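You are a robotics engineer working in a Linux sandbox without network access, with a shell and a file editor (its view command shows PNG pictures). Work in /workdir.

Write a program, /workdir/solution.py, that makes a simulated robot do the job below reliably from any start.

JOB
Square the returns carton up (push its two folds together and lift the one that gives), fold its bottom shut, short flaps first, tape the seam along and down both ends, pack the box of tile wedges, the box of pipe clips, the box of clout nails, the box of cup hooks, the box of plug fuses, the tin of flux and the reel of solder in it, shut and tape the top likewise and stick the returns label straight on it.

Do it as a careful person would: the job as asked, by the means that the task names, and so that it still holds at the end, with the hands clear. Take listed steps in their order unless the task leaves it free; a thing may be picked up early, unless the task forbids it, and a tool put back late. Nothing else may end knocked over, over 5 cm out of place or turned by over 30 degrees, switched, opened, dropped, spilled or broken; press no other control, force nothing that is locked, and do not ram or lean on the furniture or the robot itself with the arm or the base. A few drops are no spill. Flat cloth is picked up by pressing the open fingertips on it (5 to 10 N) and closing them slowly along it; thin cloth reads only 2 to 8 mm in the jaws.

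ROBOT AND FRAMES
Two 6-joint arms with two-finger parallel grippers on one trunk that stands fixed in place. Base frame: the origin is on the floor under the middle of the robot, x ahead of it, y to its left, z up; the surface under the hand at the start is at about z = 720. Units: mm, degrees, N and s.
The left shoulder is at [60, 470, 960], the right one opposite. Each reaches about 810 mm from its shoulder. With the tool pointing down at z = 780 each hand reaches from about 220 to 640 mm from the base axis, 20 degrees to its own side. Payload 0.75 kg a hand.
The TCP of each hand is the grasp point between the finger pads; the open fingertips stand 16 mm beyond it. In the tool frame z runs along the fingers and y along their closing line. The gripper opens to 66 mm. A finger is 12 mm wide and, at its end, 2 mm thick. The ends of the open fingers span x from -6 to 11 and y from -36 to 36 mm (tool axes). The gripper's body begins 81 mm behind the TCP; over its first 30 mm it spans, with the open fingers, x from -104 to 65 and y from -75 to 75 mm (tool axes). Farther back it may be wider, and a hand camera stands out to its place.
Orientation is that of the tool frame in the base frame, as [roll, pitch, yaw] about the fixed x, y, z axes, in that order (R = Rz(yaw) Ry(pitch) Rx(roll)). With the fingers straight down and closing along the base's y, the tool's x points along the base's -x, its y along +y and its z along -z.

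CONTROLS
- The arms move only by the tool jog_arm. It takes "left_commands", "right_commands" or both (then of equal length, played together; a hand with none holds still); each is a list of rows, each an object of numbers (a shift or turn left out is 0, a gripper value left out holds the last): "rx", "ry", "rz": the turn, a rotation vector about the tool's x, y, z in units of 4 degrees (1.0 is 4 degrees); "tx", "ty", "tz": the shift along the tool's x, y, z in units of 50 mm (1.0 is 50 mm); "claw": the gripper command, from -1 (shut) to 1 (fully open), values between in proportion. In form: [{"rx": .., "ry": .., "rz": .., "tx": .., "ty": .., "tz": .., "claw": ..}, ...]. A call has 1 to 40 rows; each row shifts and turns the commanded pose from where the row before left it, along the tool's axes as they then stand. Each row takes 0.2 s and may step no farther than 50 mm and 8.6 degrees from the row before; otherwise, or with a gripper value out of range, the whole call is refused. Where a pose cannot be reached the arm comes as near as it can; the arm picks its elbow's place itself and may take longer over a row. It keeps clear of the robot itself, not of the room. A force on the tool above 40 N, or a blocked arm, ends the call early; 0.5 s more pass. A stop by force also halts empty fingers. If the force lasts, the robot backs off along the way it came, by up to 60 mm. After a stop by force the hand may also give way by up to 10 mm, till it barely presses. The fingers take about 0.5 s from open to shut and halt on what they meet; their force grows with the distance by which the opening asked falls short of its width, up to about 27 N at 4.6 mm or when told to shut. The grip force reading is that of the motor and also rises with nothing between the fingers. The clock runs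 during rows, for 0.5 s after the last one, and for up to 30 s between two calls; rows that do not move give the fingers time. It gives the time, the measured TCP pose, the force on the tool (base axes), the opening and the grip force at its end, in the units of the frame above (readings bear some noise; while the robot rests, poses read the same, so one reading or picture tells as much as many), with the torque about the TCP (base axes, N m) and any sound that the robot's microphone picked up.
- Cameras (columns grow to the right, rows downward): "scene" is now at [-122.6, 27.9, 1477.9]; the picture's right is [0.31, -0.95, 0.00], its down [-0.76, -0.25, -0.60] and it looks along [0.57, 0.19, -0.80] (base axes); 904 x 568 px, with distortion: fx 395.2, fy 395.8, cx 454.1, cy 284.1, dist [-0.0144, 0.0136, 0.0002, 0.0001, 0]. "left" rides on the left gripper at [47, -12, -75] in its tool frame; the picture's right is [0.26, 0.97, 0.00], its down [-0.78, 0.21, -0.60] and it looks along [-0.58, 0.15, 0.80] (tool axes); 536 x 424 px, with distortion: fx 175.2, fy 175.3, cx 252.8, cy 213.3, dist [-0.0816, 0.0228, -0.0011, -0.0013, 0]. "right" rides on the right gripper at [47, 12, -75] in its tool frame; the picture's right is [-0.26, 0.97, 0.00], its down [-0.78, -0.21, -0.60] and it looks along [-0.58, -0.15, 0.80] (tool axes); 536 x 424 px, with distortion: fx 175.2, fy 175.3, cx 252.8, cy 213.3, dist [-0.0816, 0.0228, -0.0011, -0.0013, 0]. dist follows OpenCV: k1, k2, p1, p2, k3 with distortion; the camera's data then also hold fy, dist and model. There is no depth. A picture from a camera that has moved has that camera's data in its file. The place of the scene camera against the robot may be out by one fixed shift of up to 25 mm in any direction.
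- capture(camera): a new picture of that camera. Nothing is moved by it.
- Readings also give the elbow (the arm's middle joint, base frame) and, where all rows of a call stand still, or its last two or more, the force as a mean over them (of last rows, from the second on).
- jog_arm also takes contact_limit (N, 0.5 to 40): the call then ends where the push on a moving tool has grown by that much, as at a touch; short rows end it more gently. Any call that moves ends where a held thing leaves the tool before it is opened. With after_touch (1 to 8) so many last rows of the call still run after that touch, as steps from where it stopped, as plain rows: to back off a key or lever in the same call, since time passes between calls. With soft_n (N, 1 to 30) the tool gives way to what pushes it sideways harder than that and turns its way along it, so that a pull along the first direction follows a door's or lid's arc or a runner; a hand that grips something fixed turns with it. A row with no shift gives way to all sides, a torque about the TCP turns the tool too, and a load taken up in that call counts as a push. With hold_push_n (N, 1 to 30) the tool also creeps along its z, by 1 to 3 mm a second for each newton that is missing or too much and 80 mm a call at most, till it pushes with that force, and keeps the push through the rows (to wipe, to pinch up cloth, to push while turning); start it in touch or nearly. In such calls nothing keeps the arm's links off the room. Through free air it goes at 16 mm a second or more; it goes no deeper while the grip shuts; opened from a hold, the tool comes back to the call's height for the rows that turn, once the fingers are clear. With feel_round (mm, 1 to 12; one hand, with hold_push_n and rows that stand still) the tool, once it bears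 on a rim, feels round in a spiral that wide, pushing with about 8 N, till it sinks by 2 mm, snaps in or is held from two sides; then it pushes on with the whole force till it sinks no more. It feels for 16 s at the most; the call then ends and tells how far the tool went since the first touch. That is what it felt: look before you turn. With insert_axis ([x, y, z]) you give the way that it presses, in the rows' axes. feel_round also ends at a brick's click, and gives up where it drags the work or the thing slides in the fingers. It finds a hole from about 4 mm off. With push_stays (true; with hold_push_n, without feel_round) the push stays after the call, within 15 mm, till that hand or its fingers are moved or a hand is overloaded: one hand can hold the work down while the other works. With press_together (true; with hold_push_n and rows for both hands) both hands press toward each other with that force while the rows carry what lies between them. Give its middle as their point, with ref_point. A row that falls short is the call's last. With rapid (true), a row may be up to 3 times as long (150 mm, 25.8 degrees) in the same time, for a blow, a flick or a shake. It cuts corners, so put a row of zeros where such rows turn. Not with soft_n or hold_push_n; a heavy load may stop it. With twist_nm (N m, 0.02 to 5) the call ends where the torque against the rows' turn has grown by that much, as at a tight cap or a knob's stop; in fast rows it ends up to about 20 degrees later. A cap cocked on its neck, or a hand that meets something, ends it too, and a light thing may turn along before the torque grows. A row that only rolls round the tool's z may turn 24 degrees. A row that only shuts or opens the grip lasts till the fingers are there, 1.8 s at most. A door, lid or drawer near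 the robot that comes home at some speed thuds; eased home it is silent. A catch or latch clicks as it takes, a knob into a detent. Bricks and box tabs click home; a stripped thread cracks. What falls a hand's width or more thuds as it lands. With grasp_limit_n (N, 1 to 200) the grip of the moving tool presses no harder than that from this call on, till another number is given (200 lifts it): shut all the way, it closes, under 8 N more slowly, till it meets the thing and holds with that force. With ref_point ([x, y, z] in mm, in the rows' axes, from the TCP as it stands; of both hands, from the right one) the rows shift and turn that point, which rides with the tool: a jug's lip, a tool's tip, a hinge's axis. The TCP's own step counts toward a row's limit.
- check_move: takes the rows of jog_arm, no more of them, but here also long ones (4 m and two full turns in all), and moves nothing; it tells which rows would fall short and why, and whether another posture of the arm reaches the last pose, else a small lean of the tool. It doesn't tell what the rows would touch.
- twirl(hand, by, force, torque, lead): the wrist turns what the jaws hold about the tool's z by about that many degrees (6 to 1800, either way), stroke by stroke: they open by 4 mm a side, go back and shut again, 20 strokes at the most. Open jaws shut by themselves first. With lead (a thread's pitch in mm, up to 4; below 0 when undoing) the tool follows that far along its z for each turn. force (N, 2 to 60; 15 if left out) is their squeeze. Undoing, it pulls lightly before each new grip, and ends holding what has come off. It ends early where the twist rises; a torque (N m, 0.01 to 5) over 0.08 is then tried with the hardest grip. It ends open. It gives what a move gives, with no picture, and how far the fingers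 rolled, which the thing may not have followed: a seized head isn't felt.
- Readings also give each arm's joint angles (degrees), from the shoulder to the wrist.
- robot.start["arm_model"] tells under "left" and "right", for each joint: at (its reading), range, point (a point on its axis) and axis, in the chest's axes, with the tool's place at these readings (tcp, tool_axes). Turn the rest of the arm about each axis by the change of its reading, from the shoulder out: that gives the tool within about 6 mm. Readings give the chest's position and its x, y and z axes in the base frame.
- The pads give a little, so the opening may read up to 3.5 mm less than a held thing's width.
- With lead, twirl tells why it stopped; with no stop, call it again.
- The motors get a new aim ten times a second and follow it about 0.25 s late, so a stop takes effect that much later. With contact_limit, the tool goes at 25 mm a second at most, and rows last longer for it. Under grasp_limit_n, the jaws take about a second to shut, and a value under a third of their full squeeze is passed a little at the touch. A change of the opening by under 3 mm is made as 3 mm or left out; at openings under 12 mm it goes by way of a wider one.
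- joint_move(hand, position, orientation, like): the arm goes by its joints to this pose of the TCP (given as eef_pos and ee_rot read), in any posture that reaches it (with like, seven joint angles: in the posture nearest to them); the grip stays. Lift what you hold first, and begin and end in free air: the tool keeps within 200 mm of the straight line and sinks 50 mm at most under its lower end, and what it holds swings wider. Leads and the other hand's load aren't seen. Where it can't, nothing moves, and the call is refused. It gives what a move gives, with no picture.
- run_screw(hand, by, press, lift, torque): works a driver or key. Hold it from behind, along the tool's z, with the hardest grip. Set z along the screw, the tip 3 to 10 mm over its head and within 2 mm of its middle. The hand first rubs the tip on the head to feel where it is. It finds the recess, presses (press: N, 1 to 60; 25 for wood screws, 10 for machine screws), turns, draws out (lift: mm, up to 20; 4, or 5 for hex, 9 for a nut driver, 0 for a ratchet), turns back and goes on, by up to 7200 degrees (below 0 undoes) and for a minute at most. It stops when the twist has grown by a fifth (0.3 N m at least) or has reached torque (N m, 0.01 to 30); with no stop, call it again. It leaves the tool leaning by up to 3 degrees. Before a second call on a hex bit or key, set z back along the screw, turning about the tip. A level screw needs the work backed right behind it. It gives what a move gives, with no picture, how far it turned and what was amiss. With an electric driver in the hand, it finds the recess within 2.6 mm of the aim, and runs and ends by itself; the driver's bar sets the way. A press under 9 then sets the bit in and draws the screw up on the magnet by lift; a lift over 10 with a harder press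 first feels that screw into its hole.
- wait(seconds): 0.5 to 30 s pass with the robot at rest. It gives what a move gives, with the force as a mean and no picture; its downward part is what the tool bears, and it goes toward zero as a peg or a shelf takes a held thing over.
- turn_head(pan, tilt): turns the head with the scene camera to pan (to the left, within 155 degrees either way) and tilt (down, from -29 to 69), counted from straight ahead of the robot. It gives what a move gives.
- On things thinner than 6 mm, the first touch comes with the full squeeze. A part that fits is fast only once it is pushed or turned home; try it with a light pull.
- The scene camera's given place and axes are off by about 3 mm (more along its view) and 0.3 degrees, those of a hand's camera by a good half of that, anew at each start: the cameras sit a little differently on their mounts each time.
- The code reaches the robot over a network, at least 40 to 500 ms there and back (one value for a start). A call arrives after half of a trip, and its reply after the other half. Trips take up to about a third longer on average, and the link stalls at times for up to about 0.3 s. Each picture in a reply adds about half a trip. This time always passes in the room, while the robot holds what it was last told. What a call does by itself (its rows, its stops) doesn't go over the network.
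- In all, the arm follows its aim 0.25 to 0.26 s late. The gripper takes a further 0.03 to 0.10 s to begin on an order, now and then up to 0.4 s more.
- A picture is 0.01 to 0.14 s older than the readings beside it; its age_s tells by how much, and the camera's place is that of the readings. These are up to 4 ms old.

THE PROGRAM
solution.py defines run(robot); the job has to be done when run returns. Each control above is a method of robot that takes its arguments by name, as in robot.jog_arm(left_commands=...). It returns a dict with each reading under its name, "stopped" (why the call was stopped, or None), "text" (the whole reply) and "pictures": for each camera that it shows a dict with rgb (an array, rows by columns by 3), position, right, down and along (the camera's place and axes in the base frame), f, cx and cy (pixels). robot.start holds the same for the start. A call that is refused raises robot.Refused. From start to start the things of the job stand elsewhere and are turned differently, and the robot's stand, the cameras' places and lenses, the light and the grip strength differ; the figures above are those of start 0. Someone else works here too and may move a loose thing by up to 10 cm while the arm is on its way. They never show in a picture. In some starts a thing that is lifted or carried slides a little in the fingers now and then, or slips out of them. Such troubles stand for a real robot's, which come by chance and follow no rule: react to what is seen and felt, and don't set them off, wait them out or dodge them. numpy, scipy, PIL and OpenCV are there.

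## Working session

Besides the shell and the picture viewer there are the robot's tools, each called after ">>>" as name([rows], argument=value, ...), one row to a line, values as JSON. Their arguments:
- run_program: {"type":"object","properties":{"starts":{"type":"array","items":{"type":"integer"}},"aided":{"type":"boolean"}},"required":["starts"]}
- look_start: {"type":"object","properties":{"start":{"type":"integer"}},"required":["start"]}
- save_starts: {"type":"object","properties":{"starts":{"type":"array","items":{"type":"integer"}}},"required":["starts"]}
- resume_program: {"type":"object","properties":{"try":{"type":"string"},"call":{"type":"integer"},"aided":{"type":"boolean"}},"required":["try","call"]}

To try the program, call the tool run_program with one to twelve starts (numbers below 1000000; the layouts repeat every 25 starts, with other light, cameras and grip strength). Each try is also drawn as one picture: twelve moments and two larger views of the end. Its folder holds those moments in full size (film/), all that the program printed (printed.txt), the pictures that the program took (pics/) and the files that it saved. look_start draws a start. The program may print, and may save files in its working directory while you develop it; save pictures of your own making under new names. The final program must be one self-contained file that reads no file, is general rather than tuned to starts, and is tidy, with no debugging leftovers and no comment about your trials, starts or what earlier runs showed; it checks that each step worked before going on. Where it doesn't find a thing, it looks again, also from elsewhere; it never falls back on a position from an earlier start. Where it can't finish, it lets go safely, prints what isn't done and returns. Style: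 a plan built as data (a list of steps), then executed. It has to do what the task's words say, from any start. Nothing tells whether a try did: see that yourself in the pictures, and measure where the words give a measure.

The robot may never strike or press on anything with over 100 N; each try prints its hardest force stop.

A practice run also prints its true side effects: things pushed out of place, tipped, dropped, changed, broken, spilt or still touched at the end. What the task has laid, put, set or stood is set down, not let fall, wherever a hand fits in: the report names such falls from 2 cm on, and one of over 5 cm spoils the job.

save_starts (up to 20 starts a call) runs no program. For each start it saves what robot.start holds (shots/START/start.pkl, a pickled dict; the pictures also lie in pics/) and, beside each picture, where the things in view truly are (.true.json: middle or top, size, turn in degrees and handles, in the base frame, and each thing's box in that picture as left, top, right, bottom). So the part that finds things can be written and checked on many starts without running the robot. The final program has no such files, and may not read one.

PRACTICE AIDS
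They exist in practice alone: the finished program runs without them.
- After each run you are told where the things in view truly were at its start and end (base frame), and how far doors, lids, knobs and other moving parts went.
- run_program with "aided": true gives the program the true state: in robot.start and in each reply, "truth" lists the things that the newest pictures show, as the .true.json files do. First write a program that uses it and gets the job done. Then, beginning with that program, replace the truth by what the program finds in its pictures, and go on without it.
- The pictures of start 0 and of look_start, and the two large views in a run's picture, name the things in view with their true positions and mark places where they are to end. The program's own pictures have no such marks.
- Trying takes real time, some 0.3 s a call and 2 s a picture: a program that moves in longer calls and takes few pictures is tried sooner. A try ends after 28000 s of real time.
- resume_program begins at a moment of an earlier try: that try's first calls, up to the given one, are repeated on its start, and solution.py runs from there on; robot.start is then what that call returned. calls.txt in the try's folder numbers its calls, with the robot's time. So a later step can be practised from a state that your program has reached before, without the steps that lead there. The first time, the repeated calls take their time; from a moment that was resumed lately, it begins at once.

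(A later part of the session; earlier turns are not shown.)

```bash
cd /workdir; cat src/c_sight.py src/d_space.py
```

```text
# ---------------------------------------------------------------- pictures

class View:
    """A picture with its camera. The pose follows the rig's present calibration."""

    def __init__(self, rig, camera, picture):
        self.rig, self.camera, self.rgb = rig, camera, np.asarray(picture['rgb'])
        self.matrix = np.array([[picture['f'], 0, picture['cx']], [0, picture.get('fy', picture['f']), picture['cy']],
                                [0, 0, 1]])
        self.dist = np.array(picture.get('dist', np.zeros(5)), float)
        self.joints = {side: arm.q for side, arm in rig.arms.items()}
        self.hands = {side: (arm.width, arm.load) for side, arm in rig.arms.items()}
        self.free = None
        self.given = Pose(vec(*picture['position']), frame(picture['along'], x=picture['right']))
        if camera in SIDES:
            self.given = rig.arms[camera].raw.inverse() @ self.given
        self.place()

    def place(self):
        if self.camera in SIDES:
            arm = self.rig.arms[self.camera]
            self.pose = arm.true_pose(self.joints[self.camera]) @ self.given @ nudge(arm.mount)
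        else:
            self.pose = (self.given @ nudge(self.rig.head_mount)).shifted(self.rig.head_shift)
        return self.pose

    @property
    def white(self):
        return self.rig.whites[self.camera]

    @property
    def arms(self):
        return {side: arm_balls(side, self.rig.arms[side].true_pose(q), q, *self.hands[side]) for side, q in self.joints.items()}

    def project(self, points):
        """Pixels of points; far outside the picture for those that the lens does not take in."""
        local = self.pose.local(points)
        depth = np.maximum(local[..., 2], 1e-3)
        x, y = local[..., 0] / depth, local[..., 1] / depth
        k1, k2, p1, p2, k3 = self.dist
        r = np.minimum(x * x + y * y, 30)
        g = 1 + r * (k1 + r * (k2 + r * k3))
        u = self.matrix[0, 0] * (x * g + 2 * p1 * x * y + p2 * (r + 2 * x * x)) + self.matrix[0, 2]
        v = self.matrix[1, 1] * (y * g + p1 * (r + 2 * y * y) + 2 * p2 * x * y) + self.matrix[1, 2]
        return np.where((r < 6)[..., None], np.stack([u, v], -1), -999.0)

    def rays(self, pixels):
        flat = np.asarray(pixels, float).reshape(-1, 1, 2)
        n = cv2.undistortPointsIter(flat, self.matrix, self.dist, None, None, (3, 30, 1e-6)).reshape(-1, 2)
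        d = np.column_stack([n, np.ones(len(n))]) @ self.pose.R.T
        return (d / np.linalg.norm(d, axis=1)[:, None]).reshape(np.shape(pixels)[:-1] + (3,))

    def on_level(self, pixels, z):
        d = self.rays(pixels)
        return self.pose.p + d * ((z - self.pose.p[2]) / d[..., 2])[..., None]


def nudge(six):
    return Pose(six[:3], from_rotvec(six[3:]))


def sample(image, pixels, how=cv2.INTER_LINEAR):
    """Values of an image at pixels of any layout; 0 outside it."""
    shape = pixels.shape[:-1]
    flat = pixels.reshape(-1, 2).astype(np.float32)
    count = len(flat)
    flat = np.pad(flat, ((0, -count % 1024), (0, 0))).reshape(-1, 1024, 2)
    values = cv2.remap(image, flat[..., 0], flat[..., 1], how)
    return values.reshape(-1, *image.shape[2:])[:count].reshape(shape + image.shape[2:])


def grid(origin, across, down):
    """Points of a plane as a picture: across and down are the offsets of its columns and rows."""
    return origin + across[None] + down[:, None]


# ---------------------------------------------------------------- self-calibration

def upright_features(view, usable):
    """SIFT features of the picture redrawn on level and upright planes: world directions and descriptors."""
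    grey = (255 * (cv2.cvtColor(view.rgb, cv2.COLOR_RGB2GRAY) / 255) ** 0.7).astype(np.uint8)
    span = np.linspace(-1.15, 1.15, 560)[:, None]
    planes = [grid(vec(0, 0, 745), np.arange(560, -720, -0.9)[:, None] * Y, np.arange(820, 150, -0.9)[:, None] * X),
              grid(vec(780, 0, 860), -span * 400 * Y, -span * 400 * Z)]
    planes += [grid(view.pose.p + 1000 * d, span * 1000 * np.cross(d, Z), -span * 1000 * Z) for d in (X, Y, -Y, -X)]
    sift, found = cv2.SIFT_create(contrastThreshold=0.012), {}
    for i, plane in enumerate(planes):
        pixels = view.project(plane)
        mask = cv2.erode(sample(usable, pixels, cv2.INTER_NEAREST), np.ones((7, 7), np.uint8))
        if mask.mean() < 0.03:
            continue
        x, y, w, h = cv2.boundingRect(mask)
        box = np.s_[y:y + h, x:x + w]
        image = sample(grey, pixels[box], cv2.INTER_CUBIC)
        keys = {k.pt: k for k in sift.detect(image, mask[box]) if 2.5 < k.size < 30}
        keys = sorted(keys.values(), key=lambda k: -k.response)[:700]
        if len(keys) < 5:
            continue
        for key in keys:
            key.angle = 0
        keys, marks = sift.compute(image, keys)
        at = np.array([k.pt for k in keys])
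        toward = plane[y, x] + at[:, :1] * (plane[0, 1] - plane[0, 0]) + at[:, 1:] * (plane[1, 0] - plane[0, 0])
        toward = view.pose.local(toward)
        found[i] = toward / np.linalg.norm(toward, axis=1)[:, None], np.sqrt(marks / marks.sum(1)[:, None])
    return found


def match_features(first, second):
    """Pairs of directions, each in its camera's axes, that show the same spot."""
    pairs = [np.zeros((0, 2, 3))]
    for plane in first.keys() & second.keys():
        (a, marks_a), (b, marks_b) = first[plane], second[plane]
        apart = np.sqrt(np.maximum(2 - 2 * marks_a @ marks_b.T, 0))
        best, nearest = apart.argmin(1), np.partition(apart, 1, axis=1)
        good = (nearest[:, 0] < np.minimum(0.8 * nearest[:, 1], 0.45)) & (apart.argmin(0)[best] == np.arange(len(a)))
        pairs.append(np.stack([a[good], b[best[good]]], 1))
    return np.concatenate(pairs)


def free_of_fingers(views):
    """Where a hand camera's pictures are not always dark."""
    light = np.percentile([v.rgb.max(2) for v in views], 85, axis=0)
    return 1 - cv2.dilate((light < 0.72 * np.percentile(light, 60)).astype(np.uint8), np.ones((9, 9), np.uint8))


def find_matches(views):
    usable = {side: free_of_fingers([v for v in views if v.camera == side]) for side in SIDES}
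    features = [upright_features(v, usable.get(v.camera, np.ones(v.rgb.shape[:2], np.uint8))) for v in views]
    pairs = [(i, j, match_features(features[i], features[j])) for i, j in itertools.combinations(range(len(views)), 2)
             if views[i].camera in SIDES or views[j].camera in SIDES]
    return [pair for pair in pairs if len(pair[2]) >= 8]


ARM_DOUBT = [1, 0.5, 0.5, 3, 3, 3] + [1.5] * 3 + [1.2] * 3 + [0.15] * 3
HEAD_DOUBT = [15] * 3 + [2.5] * 3 + [0.25] * 3


def calibrate(rig, views, matches):
    """Finds the joints' zero errors and the cameras' places that make all matched rays meet.

    Returns the number of matches that fit."""
    doubt = vec(*ARM_DOUBT, *ARM_DOUBT, *HEAD_DOUBT)
    first, second = (np.concatenate([[m[k]] * len(m[2]) for m in matches]) for k in (0, 1))
    pairs = np.concatenate([m[2] for m in matches])
    columns = np.hstack([first[:, None] * 6 + np.arange(6), second[:, None] * 6 + np.arange(6)]).ravel()

    def poses(x):
        for arm, part in zip(rig.arms.values(), (x[:15], x[15:30])):
            arm.zero, arm.base, arm.mount = part[:6], part[6:9], part[9:]
        rig.head_shift, rig.head_mount = x[30:33], x[33:]
        return [view.place() for view in views]

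    x = np.zeros(len(doubt))
    for scale in np.radians([4, 3, 2, 1.5, 1, 0.7, 0.5, 0.4, 0.3, 0.25, 0.2, 0.2, 0.15, 0.15, 0.15, 0.15]):
        now = poses(x)
        slopes = np.array([np.concatenate([[*(b.p - a.p), *np.radians(to_rotvec(b.R @ a.R.T))]
                                           for a, b in zip(now, poses(x + 0.05 * e))]) for e in np.eye(len(x))]).T / 0.05
        places, axes = np.array([p.p for p in now]), np.array([p.R for p in now])
        a, b = np.einsum('nij,nj->ni', axes[first], pairs[:, 0]), np.einsum('nij,nj->ni', axes[second], pairs[:, 1])
        line = places[second] - places[first]
        la, lb, ab = np.cross(line, a), np.cross(line, b), np.cross(a, b)
        size = np.sqrt((la ** 2).sum(1) + (lb ** 2).sum(1))[:, None]
        error = (ab * line).sum(1) / size[:, 0]
        by_line = (ab - (np.cross(a, la) + np.cross(b, lb)) * error[:, None] / size) / size
        rows = np.hstack([-by_line, -np.cross(a, lb) / size, by_line, np.cross(b, la) / size])
        rows = sparse.csr_matrix((rows.ravel(), columns, np.arange(0, rows.size + 1, 12)),
                                 shape=(len(error), 6 * len(views))) @ slopes
        weight = 0.3 / (scale * (1 + (error / scale) ** 2)) ** 2
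        x = x - np.linalg.solve(rows.T @ (rows * weight[:, None]) + np.diag(doubt ** -2),
                                rows.T @ (weight * error) + x / doubt ** 2)
    poses(x)
    return int((np.abs(error) < math.radians(0.3)).sum())


# ---------------------------------------------------------------- keeping clear

Block = namedtuple('Block', 'pose half')


def block(pose, low, high):
    """The box between two corners that are given in a pose's axes."""
    low, high = vec(*low), vec(*high)
    return Block(Pose(pose @ ((low + high) / 2), pose.R), np.abs(high - low) / 2)


def balls_on(low, high, radius=5, gap=13):
    """Balls (x, y, z, radius) that line the faces of a box."""
    ticks = [np.linspace(a + radius, b - radius, max(2, math.ceil((b - a - 2 * radius) / gap) + 1))
             for a, b in zip(low, high)]
    return np.array([[*p, radius] for p in itertools.product(*ticks) if any(c in (t[0], t[-1]) for c, t in zip(p, ticks))])


def finger_balls():
    balls = []
    for z in (14.5, 10, 4, -3, -11, -20, -30, -42, -55, -68):
        back = min(TIP - z, 61)
        inner, outer, wide = 0.087 * back, 2 + 0.41 * back, np.interp(back, (0, 61), (8.5, 30))
        radius = min((outer - inner) / 2, 6)
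        across = np.linspace(radius - wide, wide - radius, math.ceil(2 * (wide - radius) / (4 + radius)) + 1)
        balls += [[x + 2.5, y, z, radius] for x in across for y in {round(inner + radius, 1), round(outer - radius, 1)}]
    return np.array(balls)


FINGER = finger_balls()
PALM = np.vstack([balls_on((-30, -75, -104), (25, 75, -79), 7, 16), balls_on((-104, -25, -140), (-30, 25, -92), 8, 18),
                  balls_on((30, -28, -98), (65, 28, -72), 7, 16), [[0, 0, z, 36] for z in (-130, -160, -200)]])
TOP, SLAB = block(WORLD, (100, -1000, 0), (1200, 1000, TABLE)), block(WORLD, (-300, -700, 770), (175, 700, 830))
FURNITURE = [TOP, SLAB]


LIMB_RADII = vec(36, 36, 36, 36, 36, 38, 45, 52, 40, 30, 30, 30)
Balls = namedtuple('Balls', 'centres radii')


def arm_balls(side, tool, q, opening, load):
    """Balls that cover an arm, or a stack of them: first the fingers and what they hold, then the hand and links."""
    finger = FINGER + (0, opening / 2, 0, 0)
    hand = np.vstack([finger, finger * (1, -1, 1, 1), load.balls, PALM])
    yaw, lean = np.radians(-SIGN[side] * q[..., 0]), np.radians(q[..., 1] + UPPER_BEND)
    upper = UPPER * np.array([np.cos(yaw) * np.sin(lean), np.sin(yaw) * np.sin(lean), np.cos(lean)]).T[..., None, :]
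    elbow, wrist, f = SHOULDER[side] + upper, tool.ahead(-HAND).p[..., None, :], np.linspace(0, 1, 8)[:, None]
    centres = [tool.p[..., None, :] + hand[:, :3] @ tool.R.swapaxes(-1, -2), wrist + f * (elbow - wrist),
               elbow - f[1:5] * upper]
    return Balls(np.concatenate(centres, -2).astype(np.float32), np.append(hand[:, 3], LIMB_RADII).astype(np.float32))


def gap_to_blocks(balls, blocks):
    gap = np.full(balls.centres.shape[:-2], 100.0)
    points = balls.centres.reshape(-1, 3)
    low, high = points.min(0) - 80, points.max(0) + 80
    for pose, half in blocks:
        extent = np.abs(pose.R) @ half
        if np.all(pose.p + extent > low) and np.all(pose.p - extent < high):
            beyond = np.abs(np.float32(pose.R.T) @ points.T - np.float32(pose.p @ pose.R)[:, None]) - np.float32(half)[:, None]
            apart = np.sqrt((np.maximum(beyond, 0) ** 2).sum(0)) + np.minimum(beyond.max(0), 0)
            gap = np.minimum(gap, (apart.reshape(balls.centres.shape[:-1]) - balls.radii).min(-1))
    return gap


def coarse(balls):
    """An arm's balls with only every third one of the hand."""
    some = np.r_[0:len(balls.radii) - 15:3, -15:0]
    return Balls(balls.centres[..., some, :], balls.radii[some])


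def gap_between(balls, others):
    centres, radii = coarse(balls)
    apart = (distance.cdist(centres.reshape(-1, 3), others.centres) - others.radii).min(1)
    return (apart.reshape(centres.shape[:-1]) - radii).min(-1)


def other(side):
    return SIDES[1 - SIDES.index(side)]


def route(side, start, goal, room):
    """Joint angles to pass on a way from start to goal. room(q) tells the arm's clearance."""
    ends = min(room(start), 25) - 1, min(room(goal), 25) - 1

    def length(a, b):
        return norm((a - b) * (6, 5, 4, 2, 2, 1))

    def clear(a, b):
        fractions = np.linspace(0, 1, 2 + int(length(a, b) / 14))
        path = (a + f * (b - a) for f in sorted(fractions, key=lambda v: (v * 7.3) % 1))
        return all(room(q) >= min(25, ends[0] + length(q, start) / 8, ends[1] + length(q, goal) / 8) for q in path)

    if clear(start, goal):
        return [goal]
    random = np.random.default_rng(0)
    f = random.uniform(-0.1, 1.1, (900, 1)) + random.normal(0, 0.2, (900, 6))
    vias = start + f * (goal - start) + random.normal((0, -12, -8, 0, 0, 0), (20, 18, 18, 15, 25, 10), (900, 6))
    vias = sorted((q for q in vias if margin(q) > 6 and q[2] > 25), key=lambda q: length(start, q) + length(q, goal))
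    out, back = [], []
    for via in vias:
        if room(via) < 30 or links(side, via).tool.p[0] < 120:
            continue
        reached, leads_on = clear(start, via), clear(via, goal)
        if reached and leads_on:
            return [via, goal]
        for pair in [(via, b) for b in back[:6]] * reached + [(a, via) for a in out[:6]] * leads_on:
            if clear(*pair):
                return [*pair, goal]
        out += [via] * reached
        back += [via] * leads_on
    raise OutOfReach(f'the {side} hand finds no free way')


def strain(q):
    """How near joint angles come to their limits, to a straight elbow and to a straight wrist."""
    spare, elbow = margin(q), np.nan_to_num(q[..., 2]) - UPPER_BEND
    cost = np.maximum(0, 1 - spare / 12) + 2 * np.maximum(0, 1 - elbow / 40) ** 2
    cost += 0.5 * np.maximum(0, 1 - np.abs(np.nan_to_num(q[..., 4])) / 15)
    return np.where((spare < 2.5) | (elbow < 14), np.inf, cost)


Station = namedtuple('Station', 'poses opening push avoid touch cost', defaults=(NO_PUSH, (), (), 0.0))
Path = namedtuple('Path', 'side knots picks cost room')


class Pilot(Rig):
    """The robot, with a sense of the room that its arms need."""

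    def balls(self, side, q=None, opening=None):
        arm = self.arms[side]
        q = arm.aim if q is None else q
        return arm_balls(side, arm.true_pose(q), q, arm.opening if opening is None else opening, arm.load)

    def swept(self, side, knots=(Knot(None),)):
        """The room that an arm takes as it stands, or at all of some knots."""
        return Balls(*map(np.concatenate, zip(*(coarse(self.balls(side, *knot[:2])) for knot in knots))))

    def room_at(self, side, station, picks, q, load, partner):
        balls = arm_balls(side, Pose(station.poses.p[picks], station.poses.R[picks]), q, station.opening, load)
        body = Balls(balls.centres[:, -len(PALM) - len(LIMB_RADII):], balls.radii[-len(PALM) - len(LIMB_RADII):])
        gaps = [gap_to_blocks(balls, [*station.avoid, SLAB]), gap_to_blocks(body, [*station.touch, TOP])]
        return np.min(gaps if partner is None else [*gaps, gap_between(balls, partner) - 15], 0)

    def costs(self, side, stations, want, turn, stay, load, partners):
        """Dynamic programming over the stations' poses and both wrist postures."""
        arm, total, before, trail = self.arms[side], None, None, []
        for station, partner in zip(stations, partners):
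            count = len(station.poses.p)
            q, axes = arm.options(station.poses).reshape(-1, 6), np.tile(station.poses.R.reshape(-1, 9), (2, 1))
            own = (strain(q).reshape(2, -1) + station.cost).ravel()
            live = np.flatnonzero(own < np.inf)
            if total is None:
                apart = np.abs(q[live] - arm.aim)
                reach, came = 0.02 * apart.sum(1) + np.where(stay & (apart.max(1) > 40), np.inf, 0), live
            else:
                was, was_q, was_axes = before
                barred = distance.cdist(q[live], was_q, 'chebyshev') > 40
                if turn is None:
                    barred |= live[:, None] % count != was % count
                else:
                    barred |= axes[live] @ was_axes.T < 1 + 2 * cos_sin(turn)[0]
                step = np.where(barred, np.inf, total + 0.04 * distance.cdist(q[live], was_q))
                reach, came = step.min(1), step.argmin(1)
            keep = reach < np.inf
            if not keep.any():
                raise OutOfReach(f'the {side} hand cannot reach {station.poses.p[0].round()}')
            live, reach, came = live[keep], reach[keep], came[keep]
            picks, back = np.unique(live % count, return_inverse=True)
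            room = self.room_at(side, station, picks, q[picks], load, partner)[back]
            keep = room > 0
            if not keep.any():
                raise OutOfReach(f'the {side} hand finds no room at {station.poses.p[0].round()}')
            live, room = live[keep], room[keep]
            total = reach[keep] + own[live] + 4 * np.maximum(0, 1 - room / want) ** 2
            before = live, q[live], axes[live]
            trail.append((live % count, q[live], came[keep], room))
        return total, trail

    def plan(self, side, stations, want=12, turn=None, stay=False, load=None, beside=None):
        """The best path that takes one pose from each station.

        The whole arm keeps clear of a station's blocks to avoid, and all but the fingers and their load of those to
        touch, if it can by want mm. From station to station the tool turns by turn degrees at most; without turn it
        takes the same pick at all of them. With stay the path begins near the present joint angles. The other arm
        takes the room that beside lists, station by station (None for none), or else stands as it does."""
        partners = beside or [self.swept(other(side))]
        partners = partners + partners[-1:] * len(stations)
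        total, trail = self.costs(side, stations, want, turn, stay, load or self.arms[side].load, partners)
        at, knots, picks, room = total.argmin(), [], [], math.inf
        for station, (pick, q, came, gap) in zip(stations[::-1], trail[::-1]):
            knots.insert(0, Knot(q[at], station.opening, station.push))
            picks.insert(0, pick[at])
            room, at = min(room, gap[at]), came[at]
        return Path(side, knots, picks, total.min() / len(stations), room)

    def rate(self, side, stations, want=12, beside=None):
        """For each pick, the cost of the path that takes it at all stations; infinite where there is none."""
        rates = np.full(len(stations[0].poses.p), np.inf)
        try:
            total, trail = self.costs(side, stations, want, None, False, NO_LOAD, [beside] * len(stations))
        except OutOfReach:
            return rates
        np.minimum.at(rates, trail[-1][0], total / len(stations))
        return rates

    def plan_both(self, left, right, **how):
        """Paths that both hands pass side by side, station by station."""
        stations = {'left': left, 'right': right}
        for side in SIDES:
            first = self.plan(side, stations[side], beside=[None], **how)
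            taken = [self.swept(side, [knot]) for knot in first.knots]
            try:
                second = self.plan(other(side), stations[other(side)], beside=taken, **how)
            except OutOfReach:
                if side == SIDES[-1]:
                    raise
                continue
            return {path.side: path for path in (first, second)}

    def travel(self, side, goal, blocks):
        """Takes an arm through free air to the given joint angles."""
        arm, partner = self.arms[side], self.swept(other(side))
        if np.abs(goal - arm.aim).max() < 0.1:
            return

        def room(q):
            balls = self.balls(side, q)
            if arm.load.up is not None and (arm.true_pose(q).R @ arm.load.up)[2] < -0.25:
                return -1
            return min(gap_to_blocks(balls, [*blocks, *FURNITURE]), gap_between(balls, partner) - 15)

        step, turn = (25, 4) if arm.load.weight else (40, 7)
        self.follow(step, turn, **{side: [Knot(q) for q in route(side, arm.aim, goal, room)]})
        arm.learn()

    def approach(self, path, blocks):
        """Brings a hand to the beginning of its path."""
        side, (q, opening, _) = path.side, path.knots[0]
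        self.travel(side, q, blocks)
        if opening != self.arms[side].opening:
            self.grip(**{side: opening})
```

```bash
cd /workdir; cat src/e_carton.py src/f_looks.py src/g_eyes.py src/dev.py; cat w/b.sh w/lg.sh
```

```text
# ---------------------------------------------------------------- the carton

HALF_LENGTH, HALF_WIDTH, BOARD, FLAP = 122.0, 87.0, 4.0, 86.0
SHORT, LONG = (0, 180), (90, -90)


class Carton:
    """The standing carton. Its pose lies on the table under its middle, with x along the seam.

    An upper flap is named by the heading of its wall in those axes. Its fold is 0 upright and 90 shut."""

    def __init__(self, pose, top):
        self.pose, self.top = pose, top
        self.folds = dict.fromkeys(SHORT + LONG, 0.0)

    def hinge(self, flap):
        """Axes in the middle of a flap's crease: x outward, z up."""
        out, height = (HALF_LENGTH, self.top - 6) if flap in SHORT else (HALF_WIDTH, self.top - 2)
        return self.pose @ Pose(rot_z(flap) @ vec(out, 0, height), rot_z(flap))

    def flap(self, flap, fold):
        """Axes of a folded flap: x out of its outer face, z from the crease to its edge."""
        return self.hinge(flap) @ Pose(np.zeros(3), rot_y(-fold))

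    def flap_block(self, flap, fold=None):
        half = HALF_WIDTH - 4 if flap in SHORT else HALF_LENGTH - 1
        return block(self.flap(flap, self.folds[flap] if fold is None else fold), (-2, -half, 0), (2, half, FLAP))

    def walls(self):
        return [block(self.hinge(flap), (-2, -half, -self.top), (2, half, 0))
                for flaps, half in ((SHORT, HALF_WIDTH), (LONG, HALF_LENGTH)) for flap in flaps]

    def blocks(self, but=()):
        return self.walls() + [self.flap_block(flap) for flap in self.folds if flap not in but]

    def hull(self):
        reach = max(FLAP * max(cos_sin(fold)[0], 0) for fold in self.folds.values())
        return block(self.pose, (-HALF_LENGTH - 2, -HALF_WIDTH - 2, 0), (HALF_LENGTH + 2, HALF_WIDTH + 2, self.top + reach))


# ---------------------------------------------------------------- what things look like

# A paint is a hue (log red and log blue over green), and ranges of its strength and of its log brightness,
# all against the colour of the table.
Paint = namedtuple('Paint', 'red blue weakest strongest darkest lightest')
PAINTS = {
    'table': Paint(0, 0, 0, 0, -0.45, 0.1), 'dark': Paint(0, 0.05, 0, 1, -3, -0.65),
    'card': Paint(0.2, -0.29, 0.7, 2.6, -2.4, 0.1), 'tape': Paint(0.4, -0.62, 0.3, 1.3, -1.8, 0.3),
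    'yellow': Paint(0.18, -1, 0.5, 1.4, -1.6, 0), 'blue': Paint(-0.54, 0.52, 0.45, 1.6, -1.9, 0),
    'orange': Paint(0.62, -0.55, 0.6, 1.5, -1.7, 0), 'green': Paint(-0.6, -0.2, 0.4, 1.6, -1.9, 0),
    'purple': Paint(0.23, 0.55, 0.45, 1.5, -2, 0), 'red': Paint(1, -0.03, 0.3, 1.4, -1.8, 0.2)}
Part = namedtuple('Part', 'paint points facing', defaults=(None,))


def cuboid(xs, ys, zs):
    return np.array(list(itertools.product(xs, ys, zs)), float)


def drum(x, y, radius, zs):
    return np.array([[x + radius * c, y + radius * s, z] for c, s in map(cos_sin, range(0, 360, 20)) for z in zs])


def corners(box):
    return box.pose @ (cuboid((-1, 1), (-1, 1), (-1, 1)) * box.half)


def plate(length, width, z):
    return cuboid((-length / 2, length / 2), (-width / 2, width / 2), (z,))


def box_parts(size, paint):
    """A small box: coloured ends, printed sides and a white top with a dark band along it."""
    length, width, top = size
    ends = (-length / 2, length / 2)
    return [Part(paint, cuboid(ends, (-width / 2, width / 2), (0, top))),
            *(Part('dim', cuboid(ends, (s * width / 2,), (0, top)), s * Y) for s in (1, -1)),
            Part(None, plate(length, width, top), Z), Part('pale', plate(length - 4, width - 4, top), Z),
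            Part(None, plate(length, 0.52 * width, top), Z), Part('dim', plate(length, 0.4 * width, top), Z)]


def tin_parts(size, paint):
    radius, top = size[0] / 2, size[2]
    return [Part(paint, drum(0, 0, radius, (0, top - 6))), Part(None, drum(0, 0, radius, (top - 6, top))),
            Part(paint, plate(33, 17, top), Z)]


def reel_parts(size, paint):
    radius, top = size[0] / 2, size[2]
    return [Part('table', drum(0, 0, radius + 14, (0,))), Part(None, drum(0, 0, radius + 8, (0,))),
            Part(paint, drum(0, 0, radius, (0, 2))), Part(None, drum(0, 0, radius - 3, (2, top - 2))),
            Part(paint, drum(0, 0, radius, (top - 2, top))), Part('pale', plate(38, 14, top), Z)]


# The gun lies on its side; its axes start on the table under the handle, with x toward the nose.
GUN_LIFT = 29.0
GUN_PARTS = [Part('red', cuboid((-58, 68), (-11, 11), (14, 44))), Part('dark', drum(235, -34, 12, (4, 54))),
             Part('tape', drum(131, 25, 54, (4, 54))), Part('red', drum(131, 25, 37, (55,)), Z)]
# The label's axes start under its middle, with x toward the feeder that it stands out from.
LABEL_LIFT = 75.0
LABEL_PARTS = [Part('dark', cuboid((-25, 83), (-59, 59), (0, LABEL_LIFT - 1))), Part('pale', plate(114, 76, LABEL_LIFT), Z),
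               Part(None, plate(100, 64, LABEL_LIFT), Z)]


def tube_parts(angle):
    """The carton lying open-ended on its front wall, with its side walls raised by an angle toward -y."""
    c, s = cos_sin(angle)
    ring = np.array([(120, 2), (-120, 2), (-120 - 170 * c - 2 * s, 6 + 170 * s), (120 - 170 * c + 2 * s, 6 + 170 * s)])
    return [Part('card', np.array([(x, y, z + dz) for x in (-reach, reach) for y, z in (ring[i - 1], ring[i]) for dz in (-2, 2)]))
            for i, reach in enumerate((133, 137, 133, 137))]


# ---------------------------------------------------------------- finding things

TABLE_GRID = grid(vec(300, -420, TABLE), np.arange(0, 750, 8)[:, None] * Y, np.arange(0, 380, 8)[:, None] * X)


def table_colour(views):
    colours = np.concatenate([sample(view.rgb, view.project(TABLE_GRID)).reshape(-1, 3) for view in views]).astype(float)
    grey = colours[colours.max(1) < 1.4 * colours.min(1)]
    return np.median(grey[grey[:, 1] > 0.55 * np.percentile(grey[:, 1], 90)], 0)


def unhidden(view):
    """Which pixels of a picture show neither the arms nor the robot's slab."""
    height, width = view.rgb.shape[:2]
    ground = view.on_level(np.mgrid[2:width:4, 2:height:4].T, SLAB.pose.p[2] + SLAB.half[2])
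    free = (ground[..., 0] > SLAB.pose.p[0] + SLAB.half[0] + 4) | (view.pose.p[0] > 175)
    free = cv2.resize(free.astype(np.uint8), (width, height), interpolation=cv2.INTER_NEAREST)
    for side, (centres, radii) in view.arms.items():
        local = view.pose.local(centres)
        sizes = view.matrix[0, 0] * (radii + 4) * np.linalg.norm(local, axis=1) / np.maximum(local[:, 2], 1) ** 2
        some = slice(2 * len(FINGER) if side == view.camera else None)
        for pixel, size in zip(view.project(centres)[some], sizes[some]):
            if pixel[0] > -999 and size < 200:
                cv2.circle(free, pixel.round().astype(int).tolist(), round(size), 0, -1)
    if view.camera in SIDES:
        free[int(0.8 * height):] = 0
    return free


class Samples:
    """The colours that a picture shows at some points."""

    def __init__(self, view, points):
        if view.free is None:
            view.free = unhidden(view)
        pixels = view.project(points)
        self.seen = sample(view.free, pixels, cv2.INTER_NEAREST).astype(np.float32)
        red, green, blue = np.moveaxis(np.log((sample(view.rgb, pixels) + np.float32(4)) / np.float32(view.white + 4)), -1, 0)
        self.red, self.blue, self.light = red - green, blue - green, (red + green + blue) / 3

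    def likeness(self, name):
        paint = PAINTS[name]
        strength = (self.red * paint.red + self.blue * paint.blue) / (paint.red ** 2 + paint.blue ** 2 + 1e-9)
        strength = np.clip(strength, paint.weakest, paint.strongest)
        spread = 0.07 + 0.15 * np.hypot(self.red, self.blue) + 0.04 * np.maximum(-self.light, 0)
        off = np.hypot(self.red - strength * paint.red, self.blue - strength * paint.blue) / spread
        shade = (self.light - np.clip(self.light, paint.darkest, paint.lightest)) / 0.2
        return np.exp(-off ** 2 - shade ** 2)

    def evidence(self, name):
        """From 1 where the paint shows to -1 where something else does; 0 where nothing can be told."""
        if name is None:
            return 0 * self.seen
        if name in ('pale', 'dim'):
            shade = np.clip((-0.2 - self.light) / 0.45, -1, 1)
            return self.seen * (shade if name == 'dim' else -shade)
        return self.seen * (2 * self.likeness(name) - 1)


class Patch:
    """A picture redrawn as seen straight toward a spot, to hold drawings of a thing against."""

    def __init__(self, view, centre, radius, size):
        self.pose = Pose(view.pose.p, frame(centre - view.pose.p, x=view.pose.R[:, 0] + 0.01))
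        span = min(radius / norm(centre - view.pose.p), 1.4)
        ticks = np.linspace(-span, span, size)[:, None] * 100
        self.samples = Samples(view, grid(self.pose @ (100 * Z), ticks * self.pose.R[:, 0], ticks * self.pose.R[:, 1]))
        self.size, self.scale = size, (size - 1) / 2 / span
        self.names, self.maps = [None], self.samples.evidence(None).reshape(1, -1)

    def draw(self, parts, pose):
        canvas, eye = np.zeros((self.size, self.size), np.uint8), pose.local(self.pose.p)
        local = (self.pose.inverse() @ pose) @ np.concatenate([part.points for part in parts])
        pixels = (16 * (self.scale * local[:, :2] / np.maximum(local[:, 2:], 10) + (self.size - 1) / 2)).astype(np.int32)
        for paint, points, facing in parts:
            outline, pixels = pixels[:len(points)], pixels[len(points):]
            if paint not in self.names:
                self.names.append(paint)
                self.maps = np.vstack([self.maps, self.samples.evidence(paint).ravel()])
            if facing is None or (eye - points[0]) @ facing > 0:
                cv2.fillConvexPoly(canvas, cv2.convexHull(outline), self.names.index(paint), shift=4)
        return canvas.ravel()

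    def judge(self, parts, pose):
        """The evidence for a drawing, and how many of its pixels are in view, paint by paint."""
        canvas = self.draw(parts, pose)
        inside = np.flatnonzero(canvas)
        paints = canvas[inside]
        return np.array([np.bincount(paints, weights, len(self.names))[1:]
                         for weights in (self.maps[paints, inside], self.samples.seen.ravel()[inside], None)])


Fit = namedtuple('Fit', 'pose shape quality seen')


def on_table(x, y, yaw):
    return Pose(vec(x, y, TABLE), rot_z(yaw))


def yaw_of(pose):
    return heading(pose.R[:, 0])


def fit(parts_of, views, pose, shape=(), slack=12, size=150):
    """The pose on the table near a given one, and the shape numbers, at which a thing's drawing suits the pictures best."""
    points = pose @ np.concatenate([part.points for part in parts_of(*shape)])
    centre = (points.min(0) + points.max(0)) / 2
    radius = np.linalg.norm(points - centre, axis=1).max()
    patches = [Patch(view, centre, 1.1 * radius + 2 * slack, size) for view in views]

    def judge(x):
        return sum(patch.judge(parts_of(*x[3:]), on_table(*x[:3])) for patch in patches)

    x = vec(*pose.p[:2], yaw_of(pose), *shape)
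    for step in (slack, slack / 3):
        simplex = x + step * np.vstack([0 * x, np.diag([1, 1, 60 / radius] + [0.5] * len(shape))])
        x = optimize.minimize(lambda v: -judge(v)[0].sum(), x, method='Nelder-Mead',
                              options={'initial_simplex': simplex, 'xatol': 0.25, 'fatol': 1e9}).x
    evidence, seen, total = judge(x)
    return Fit(on_table(*x[:3]), tuple(x[3:]), (evidence / (seen + 0.01 * seen.sum() + 1)).min(), seen.sum() / (total.sum() + 1))


def top_view(parts):
    """Spots of a thing as seen from above, and of the table round it: paint, x, y and height."""
    tops = [(part, cv2.convexHull(part.points[:, :2].astype(np.float32))) for part in parts
            if part.facing is None or part.facing[2] > 0]
    points = np.concatenate([part.points for part in parts])[:, :2]
    low, high = points.min(0), points.max(0)
    pitch = math.sqrt(np.prod(high - low) / 70)
    spots = []
    for x, y in itertools.product(*(np.linspace(a - 1.5 * pitch, b + 1.5 * pitch, round((b - a) / pitch) + 4)
                                    for a, b in zip(low, high))):
        depths = [cv2.pointPolygonTest(hull, (x, y), True) for _, hull in tops]
        over = [part for (part, _), depth in zip(tops, depths) if depth >= 0]
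        if over and over[-1].paint:
            spots.append((over[-1].paint, x, y, over[-1].points[:, 2].max()))
        elif not over and -2 * pitch < max(depths) < -0.9 * pitch:
            spots.append(('table', x, y, 0))
    return spots


def search(parts, views, low, high, yaws, count):
    """The poses between two corners of the table at which a thing's top fits the pictures best."""
    spots, cell = top_view(parts), 4
    border = math.ceil(max(math.hypot(x, y) for _, x, y, _ in spots) / cell)
    rows, columns = (math.ceil((b - a) / cell) for a, b in zip(low, high))
    plane = grid(vec(*low, TABLE), cell * np.arange(-border, columns + border)[:, None] * Y,
                 cell * np.arange(-border, rows + border)[:, None] * X)
    maps = {}
    for height in {spot[3] for spot in spots}:
        samples = [Samples(view, plane + height * Z) for view in views]
        for paint in {spot[0] for spot in spots if spot[3] == height}:
            mean = sum(s.evidence(paint) for s in samples) / (0.5 + sum(s.seen for s in samples))
            maps[paint, height] = cv2.blur(mean, (2, 2)) * (0.25 if paint == 'table' else 1)
    scores = np.zeros((len(yaws), rows, columns), np.float32)
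    for score, yaw in zip(scores, yaws):
        for paint, x, y, height in spots:
            i, j = border + np.round(rot_z(yaw)[:2, :2] @ (x, y) / cell).astype(int)
            score += maps[paint, height][i:i + rows, j:j + columns]
    best = scores.max(0)
    peaks = sorted(np.argwhere(best == ndimage.maximum_filter(best, 13)).tolist(), key=lambda at: -best[at[0], at[1]])
    return [on_table(low[0] + cell * i, low[1] + cell * j, yaws[scores[:, i, j].argmax()]) for i, j in peaks[:count]]


def best_views(views, point, count):
    """The pictures that show a point most closely."""
    def detail(view):
        around = point + cuboid((-25, 25), (-25, 25), (0,))
        steep = -unit(point - view.pose.p)[2]
        return Samples(view, around).seen.mean() ** 2 * steep * view.matrix[0, 0] / norm(point - view.pose.p)

    return sorted(views, key=detail)[-count:]

# ======== DEV ONLY
import pickle,base64,time,traceback
CALS={7:[[.78,.05,-.24,-2.77,2.01,-2.96],[1.6,0,-.3],[.26,.75,-1.16,.22,.24,.2],[1.06,.15,.33,-3.31,.6,2.2],[3.8,3.3,1.3],[2.19,1.86,.54,-.06,.04,.02],[-9.5,-1,-11.8],[1.07,2.17,1.06,-.17,-.17,.11]]}
def setcal(s,c): s.left.zero,s.left.base,s.left.mount,s.right.zero,s.right.base,s.right.mount,s.head_shift,s.head_mount=[np.array(x,float) for x in c]
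def getcal(s): return [s.left.zero,s.left.base,s.left.mount,s.right.zero,s.right.base,s.right.mount,s.head_shift,s.head_mount]
I_=lambda v:','.join('%d'%round(x) for x in v)
class Dev(Pilot):
    def __init__(s,robot,cal=None):
        s.n=0; s.snd=[]; s.log=open('log.txt','w'); s.T={}; s.last=robot.start; s.tag=''
        st=pickle.loads(base64.b64decode(RESUME)) if RESUME else None
        if st:
            s.robot=robot; s.n=st['n']; s.arms={h:Arm(h) for h in SIDES}; s.left,s.right=s.arms['left'],s.arms['right']; s.T=st['T']; s.last=st['last']
            for h in SIDES: s.arms[h].__dict__.update({k:({'P':Pose,'L':Load}[v[0]](*v[1]) if isinstance(v,list) else v) for k,v in st['arms'][h].items() if v is not None})
            setcal(s,st['cal'])
        else:
            Rig.__init__(s,robot)
            if cal: setcal(s,cal)
    def say(s,*a): print(*a,file=s.log,flush=True)
    def save(s):
        arms={h:{k:(['P',tuple(v)] if isinstance(v,Pose) else ['L',tuple(v)] if isinstance(v,Load) else v) for k,v in a.__dict__.items()} for h,a in s.arms.items()}
        with open('rec.pk','ab') as f: pickle.dump(dict(n=s.n,cal=getcal(s),arms=arms,T=s.T,tag=s.tag,last={k:v for k,v in s.last.items() if k not in('pictures','truth','arm_model')}),f)
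    def call(s,control,**k):
        s.n+=1; r=Rig.call(s,control,**k)
        if 'left_eef_pos' in r: s.last=r
        s.snd+=[l for l in (r.get('text') or '').split('\n') if 'heard' in l]
        if control=='capture':
            for t in r.get('truth') or []: s.T[t['name']]=dict(t,seen=s.n)
            c=k['camera']; s.pic=r['pictures'][c]; pickle.dump(dict(cal=getcal(s),pic=r['pictures'][c],truth=r.get('truth'),read={k:v for k,v in s.last.items() if k not in('pictures','truth','arm_model')}),open(f'c{s.n:03d}_{c}.pkl','wb'))
        if control=='check_move':
            if 'every row is in reach' not in r: s.say('   check:',r['text'][:110])
        elif control not in('jog_arm','joint_move'): s.save()
        return r
    def show(s,hs):
        s.save(); snd,s.snd=s.snd,[]
        s.say(s.n,s.tag,*[f"{h[0].upper()} {I_(a.pose.p)} e {I_(a.pose.p-a.goal.p)} r{a.pose.angle_to(a.goal):.0f}{' Q'+I_(a.q-a.aim) if np.abs(a.q-a.aim).max()>8 else ''} F {I_(a.force)} w{a.width:.0f}" for h in hs for a in [s.arms[h]]],*snd); s.tag=''
    def play(s,rows):
        try: Rig.play(s,rows)
        except Trouble as e: s.say('   TROUBLE',str(e)[:150]); s.show(list(rows)); raise
        s.show(list(rows))
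    def grip(s,**k): Rig.grip(s,**k); s.tag='grip'; s.show(list(k))
    def see(s,c='scene',say=True):
        s.call('capture',camera=c); o=[]
        for n,t in s.T.items():
            if t['seen']!=s.n: continue
            if n=='returns carton': o.append(f"C {I_(t['centre'])} y{t['yaw']:.0f} t{t['tilt']}")
            elif 'now' in t: o.append(''.join(w[0] for w in n.split()[2:])+f"={t['now']:.0f}")
            elif 'gun' in n and t['tilt']: o.append(f"gun {I_(t['centre'])} t{t['tilt']} h{I_(t['handles'][0])}")
            elif 'tape' in n and 'gun' not in n: o.append(str(t))
        s.say(f'   [{s.n}{c[0]}]',*(sorted(o) if say else []))
def run(robot):
    b=Dev(robot)
    try: experiment(b)
    except Exception: b.say(traceback.format_exc()[-500:]); b.see()
#!/bin/bash
# b.sh EXP [RUN CALL] : build a dev solution.py
cd /workdir
python3 - "$@" <<'P'
import sys,pickle,base64,glob
res=''
if len(sys.argv)>2:
    d=sorted(glob.glob(f'runs/{int(sys.argv[2]):03d}_*'))[-1]; f=open(d+'/rec.pk','rb'); st=None
    while True:
        try: r=pickle.load(f)
        except EOFError: break
        if r['n']<=int(sys.argv[3]): st=r
    assert st['n']==int(sys.argv[3]),st['n']
    res=base64.b64encode(pickle.dumps(st)).decode()
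open('solution.py','w').write(''.join(open(f).read() for f in sorted(glob.glob('src/[a-z]_*.py')))+f'\nRESUME={res!r}\n'+open('src/dev.py').read()+open(f'src/{sys.argv[1]}.py').read())
P
python3 w/dry2.py
#!/bin/bash
R=$(ls -dt /workdir/runs/* | head -1); [ -n "$1" ] && R=$(ls -d /workdir/runs/$(printf %03d $1)_* | tail -1)
sed -E 's/ (bbf|btf|fbf|ftf|lbf|ltf|rbf|rtf)=-?[01]\b//g; s/ w0//g; s/ r[01] / /g; s/ t0//; s/  +/ /g' $R/log.txt | cut -c1-${W:-200}; tail -3 $R/printed.txt | cut -c1-300
```

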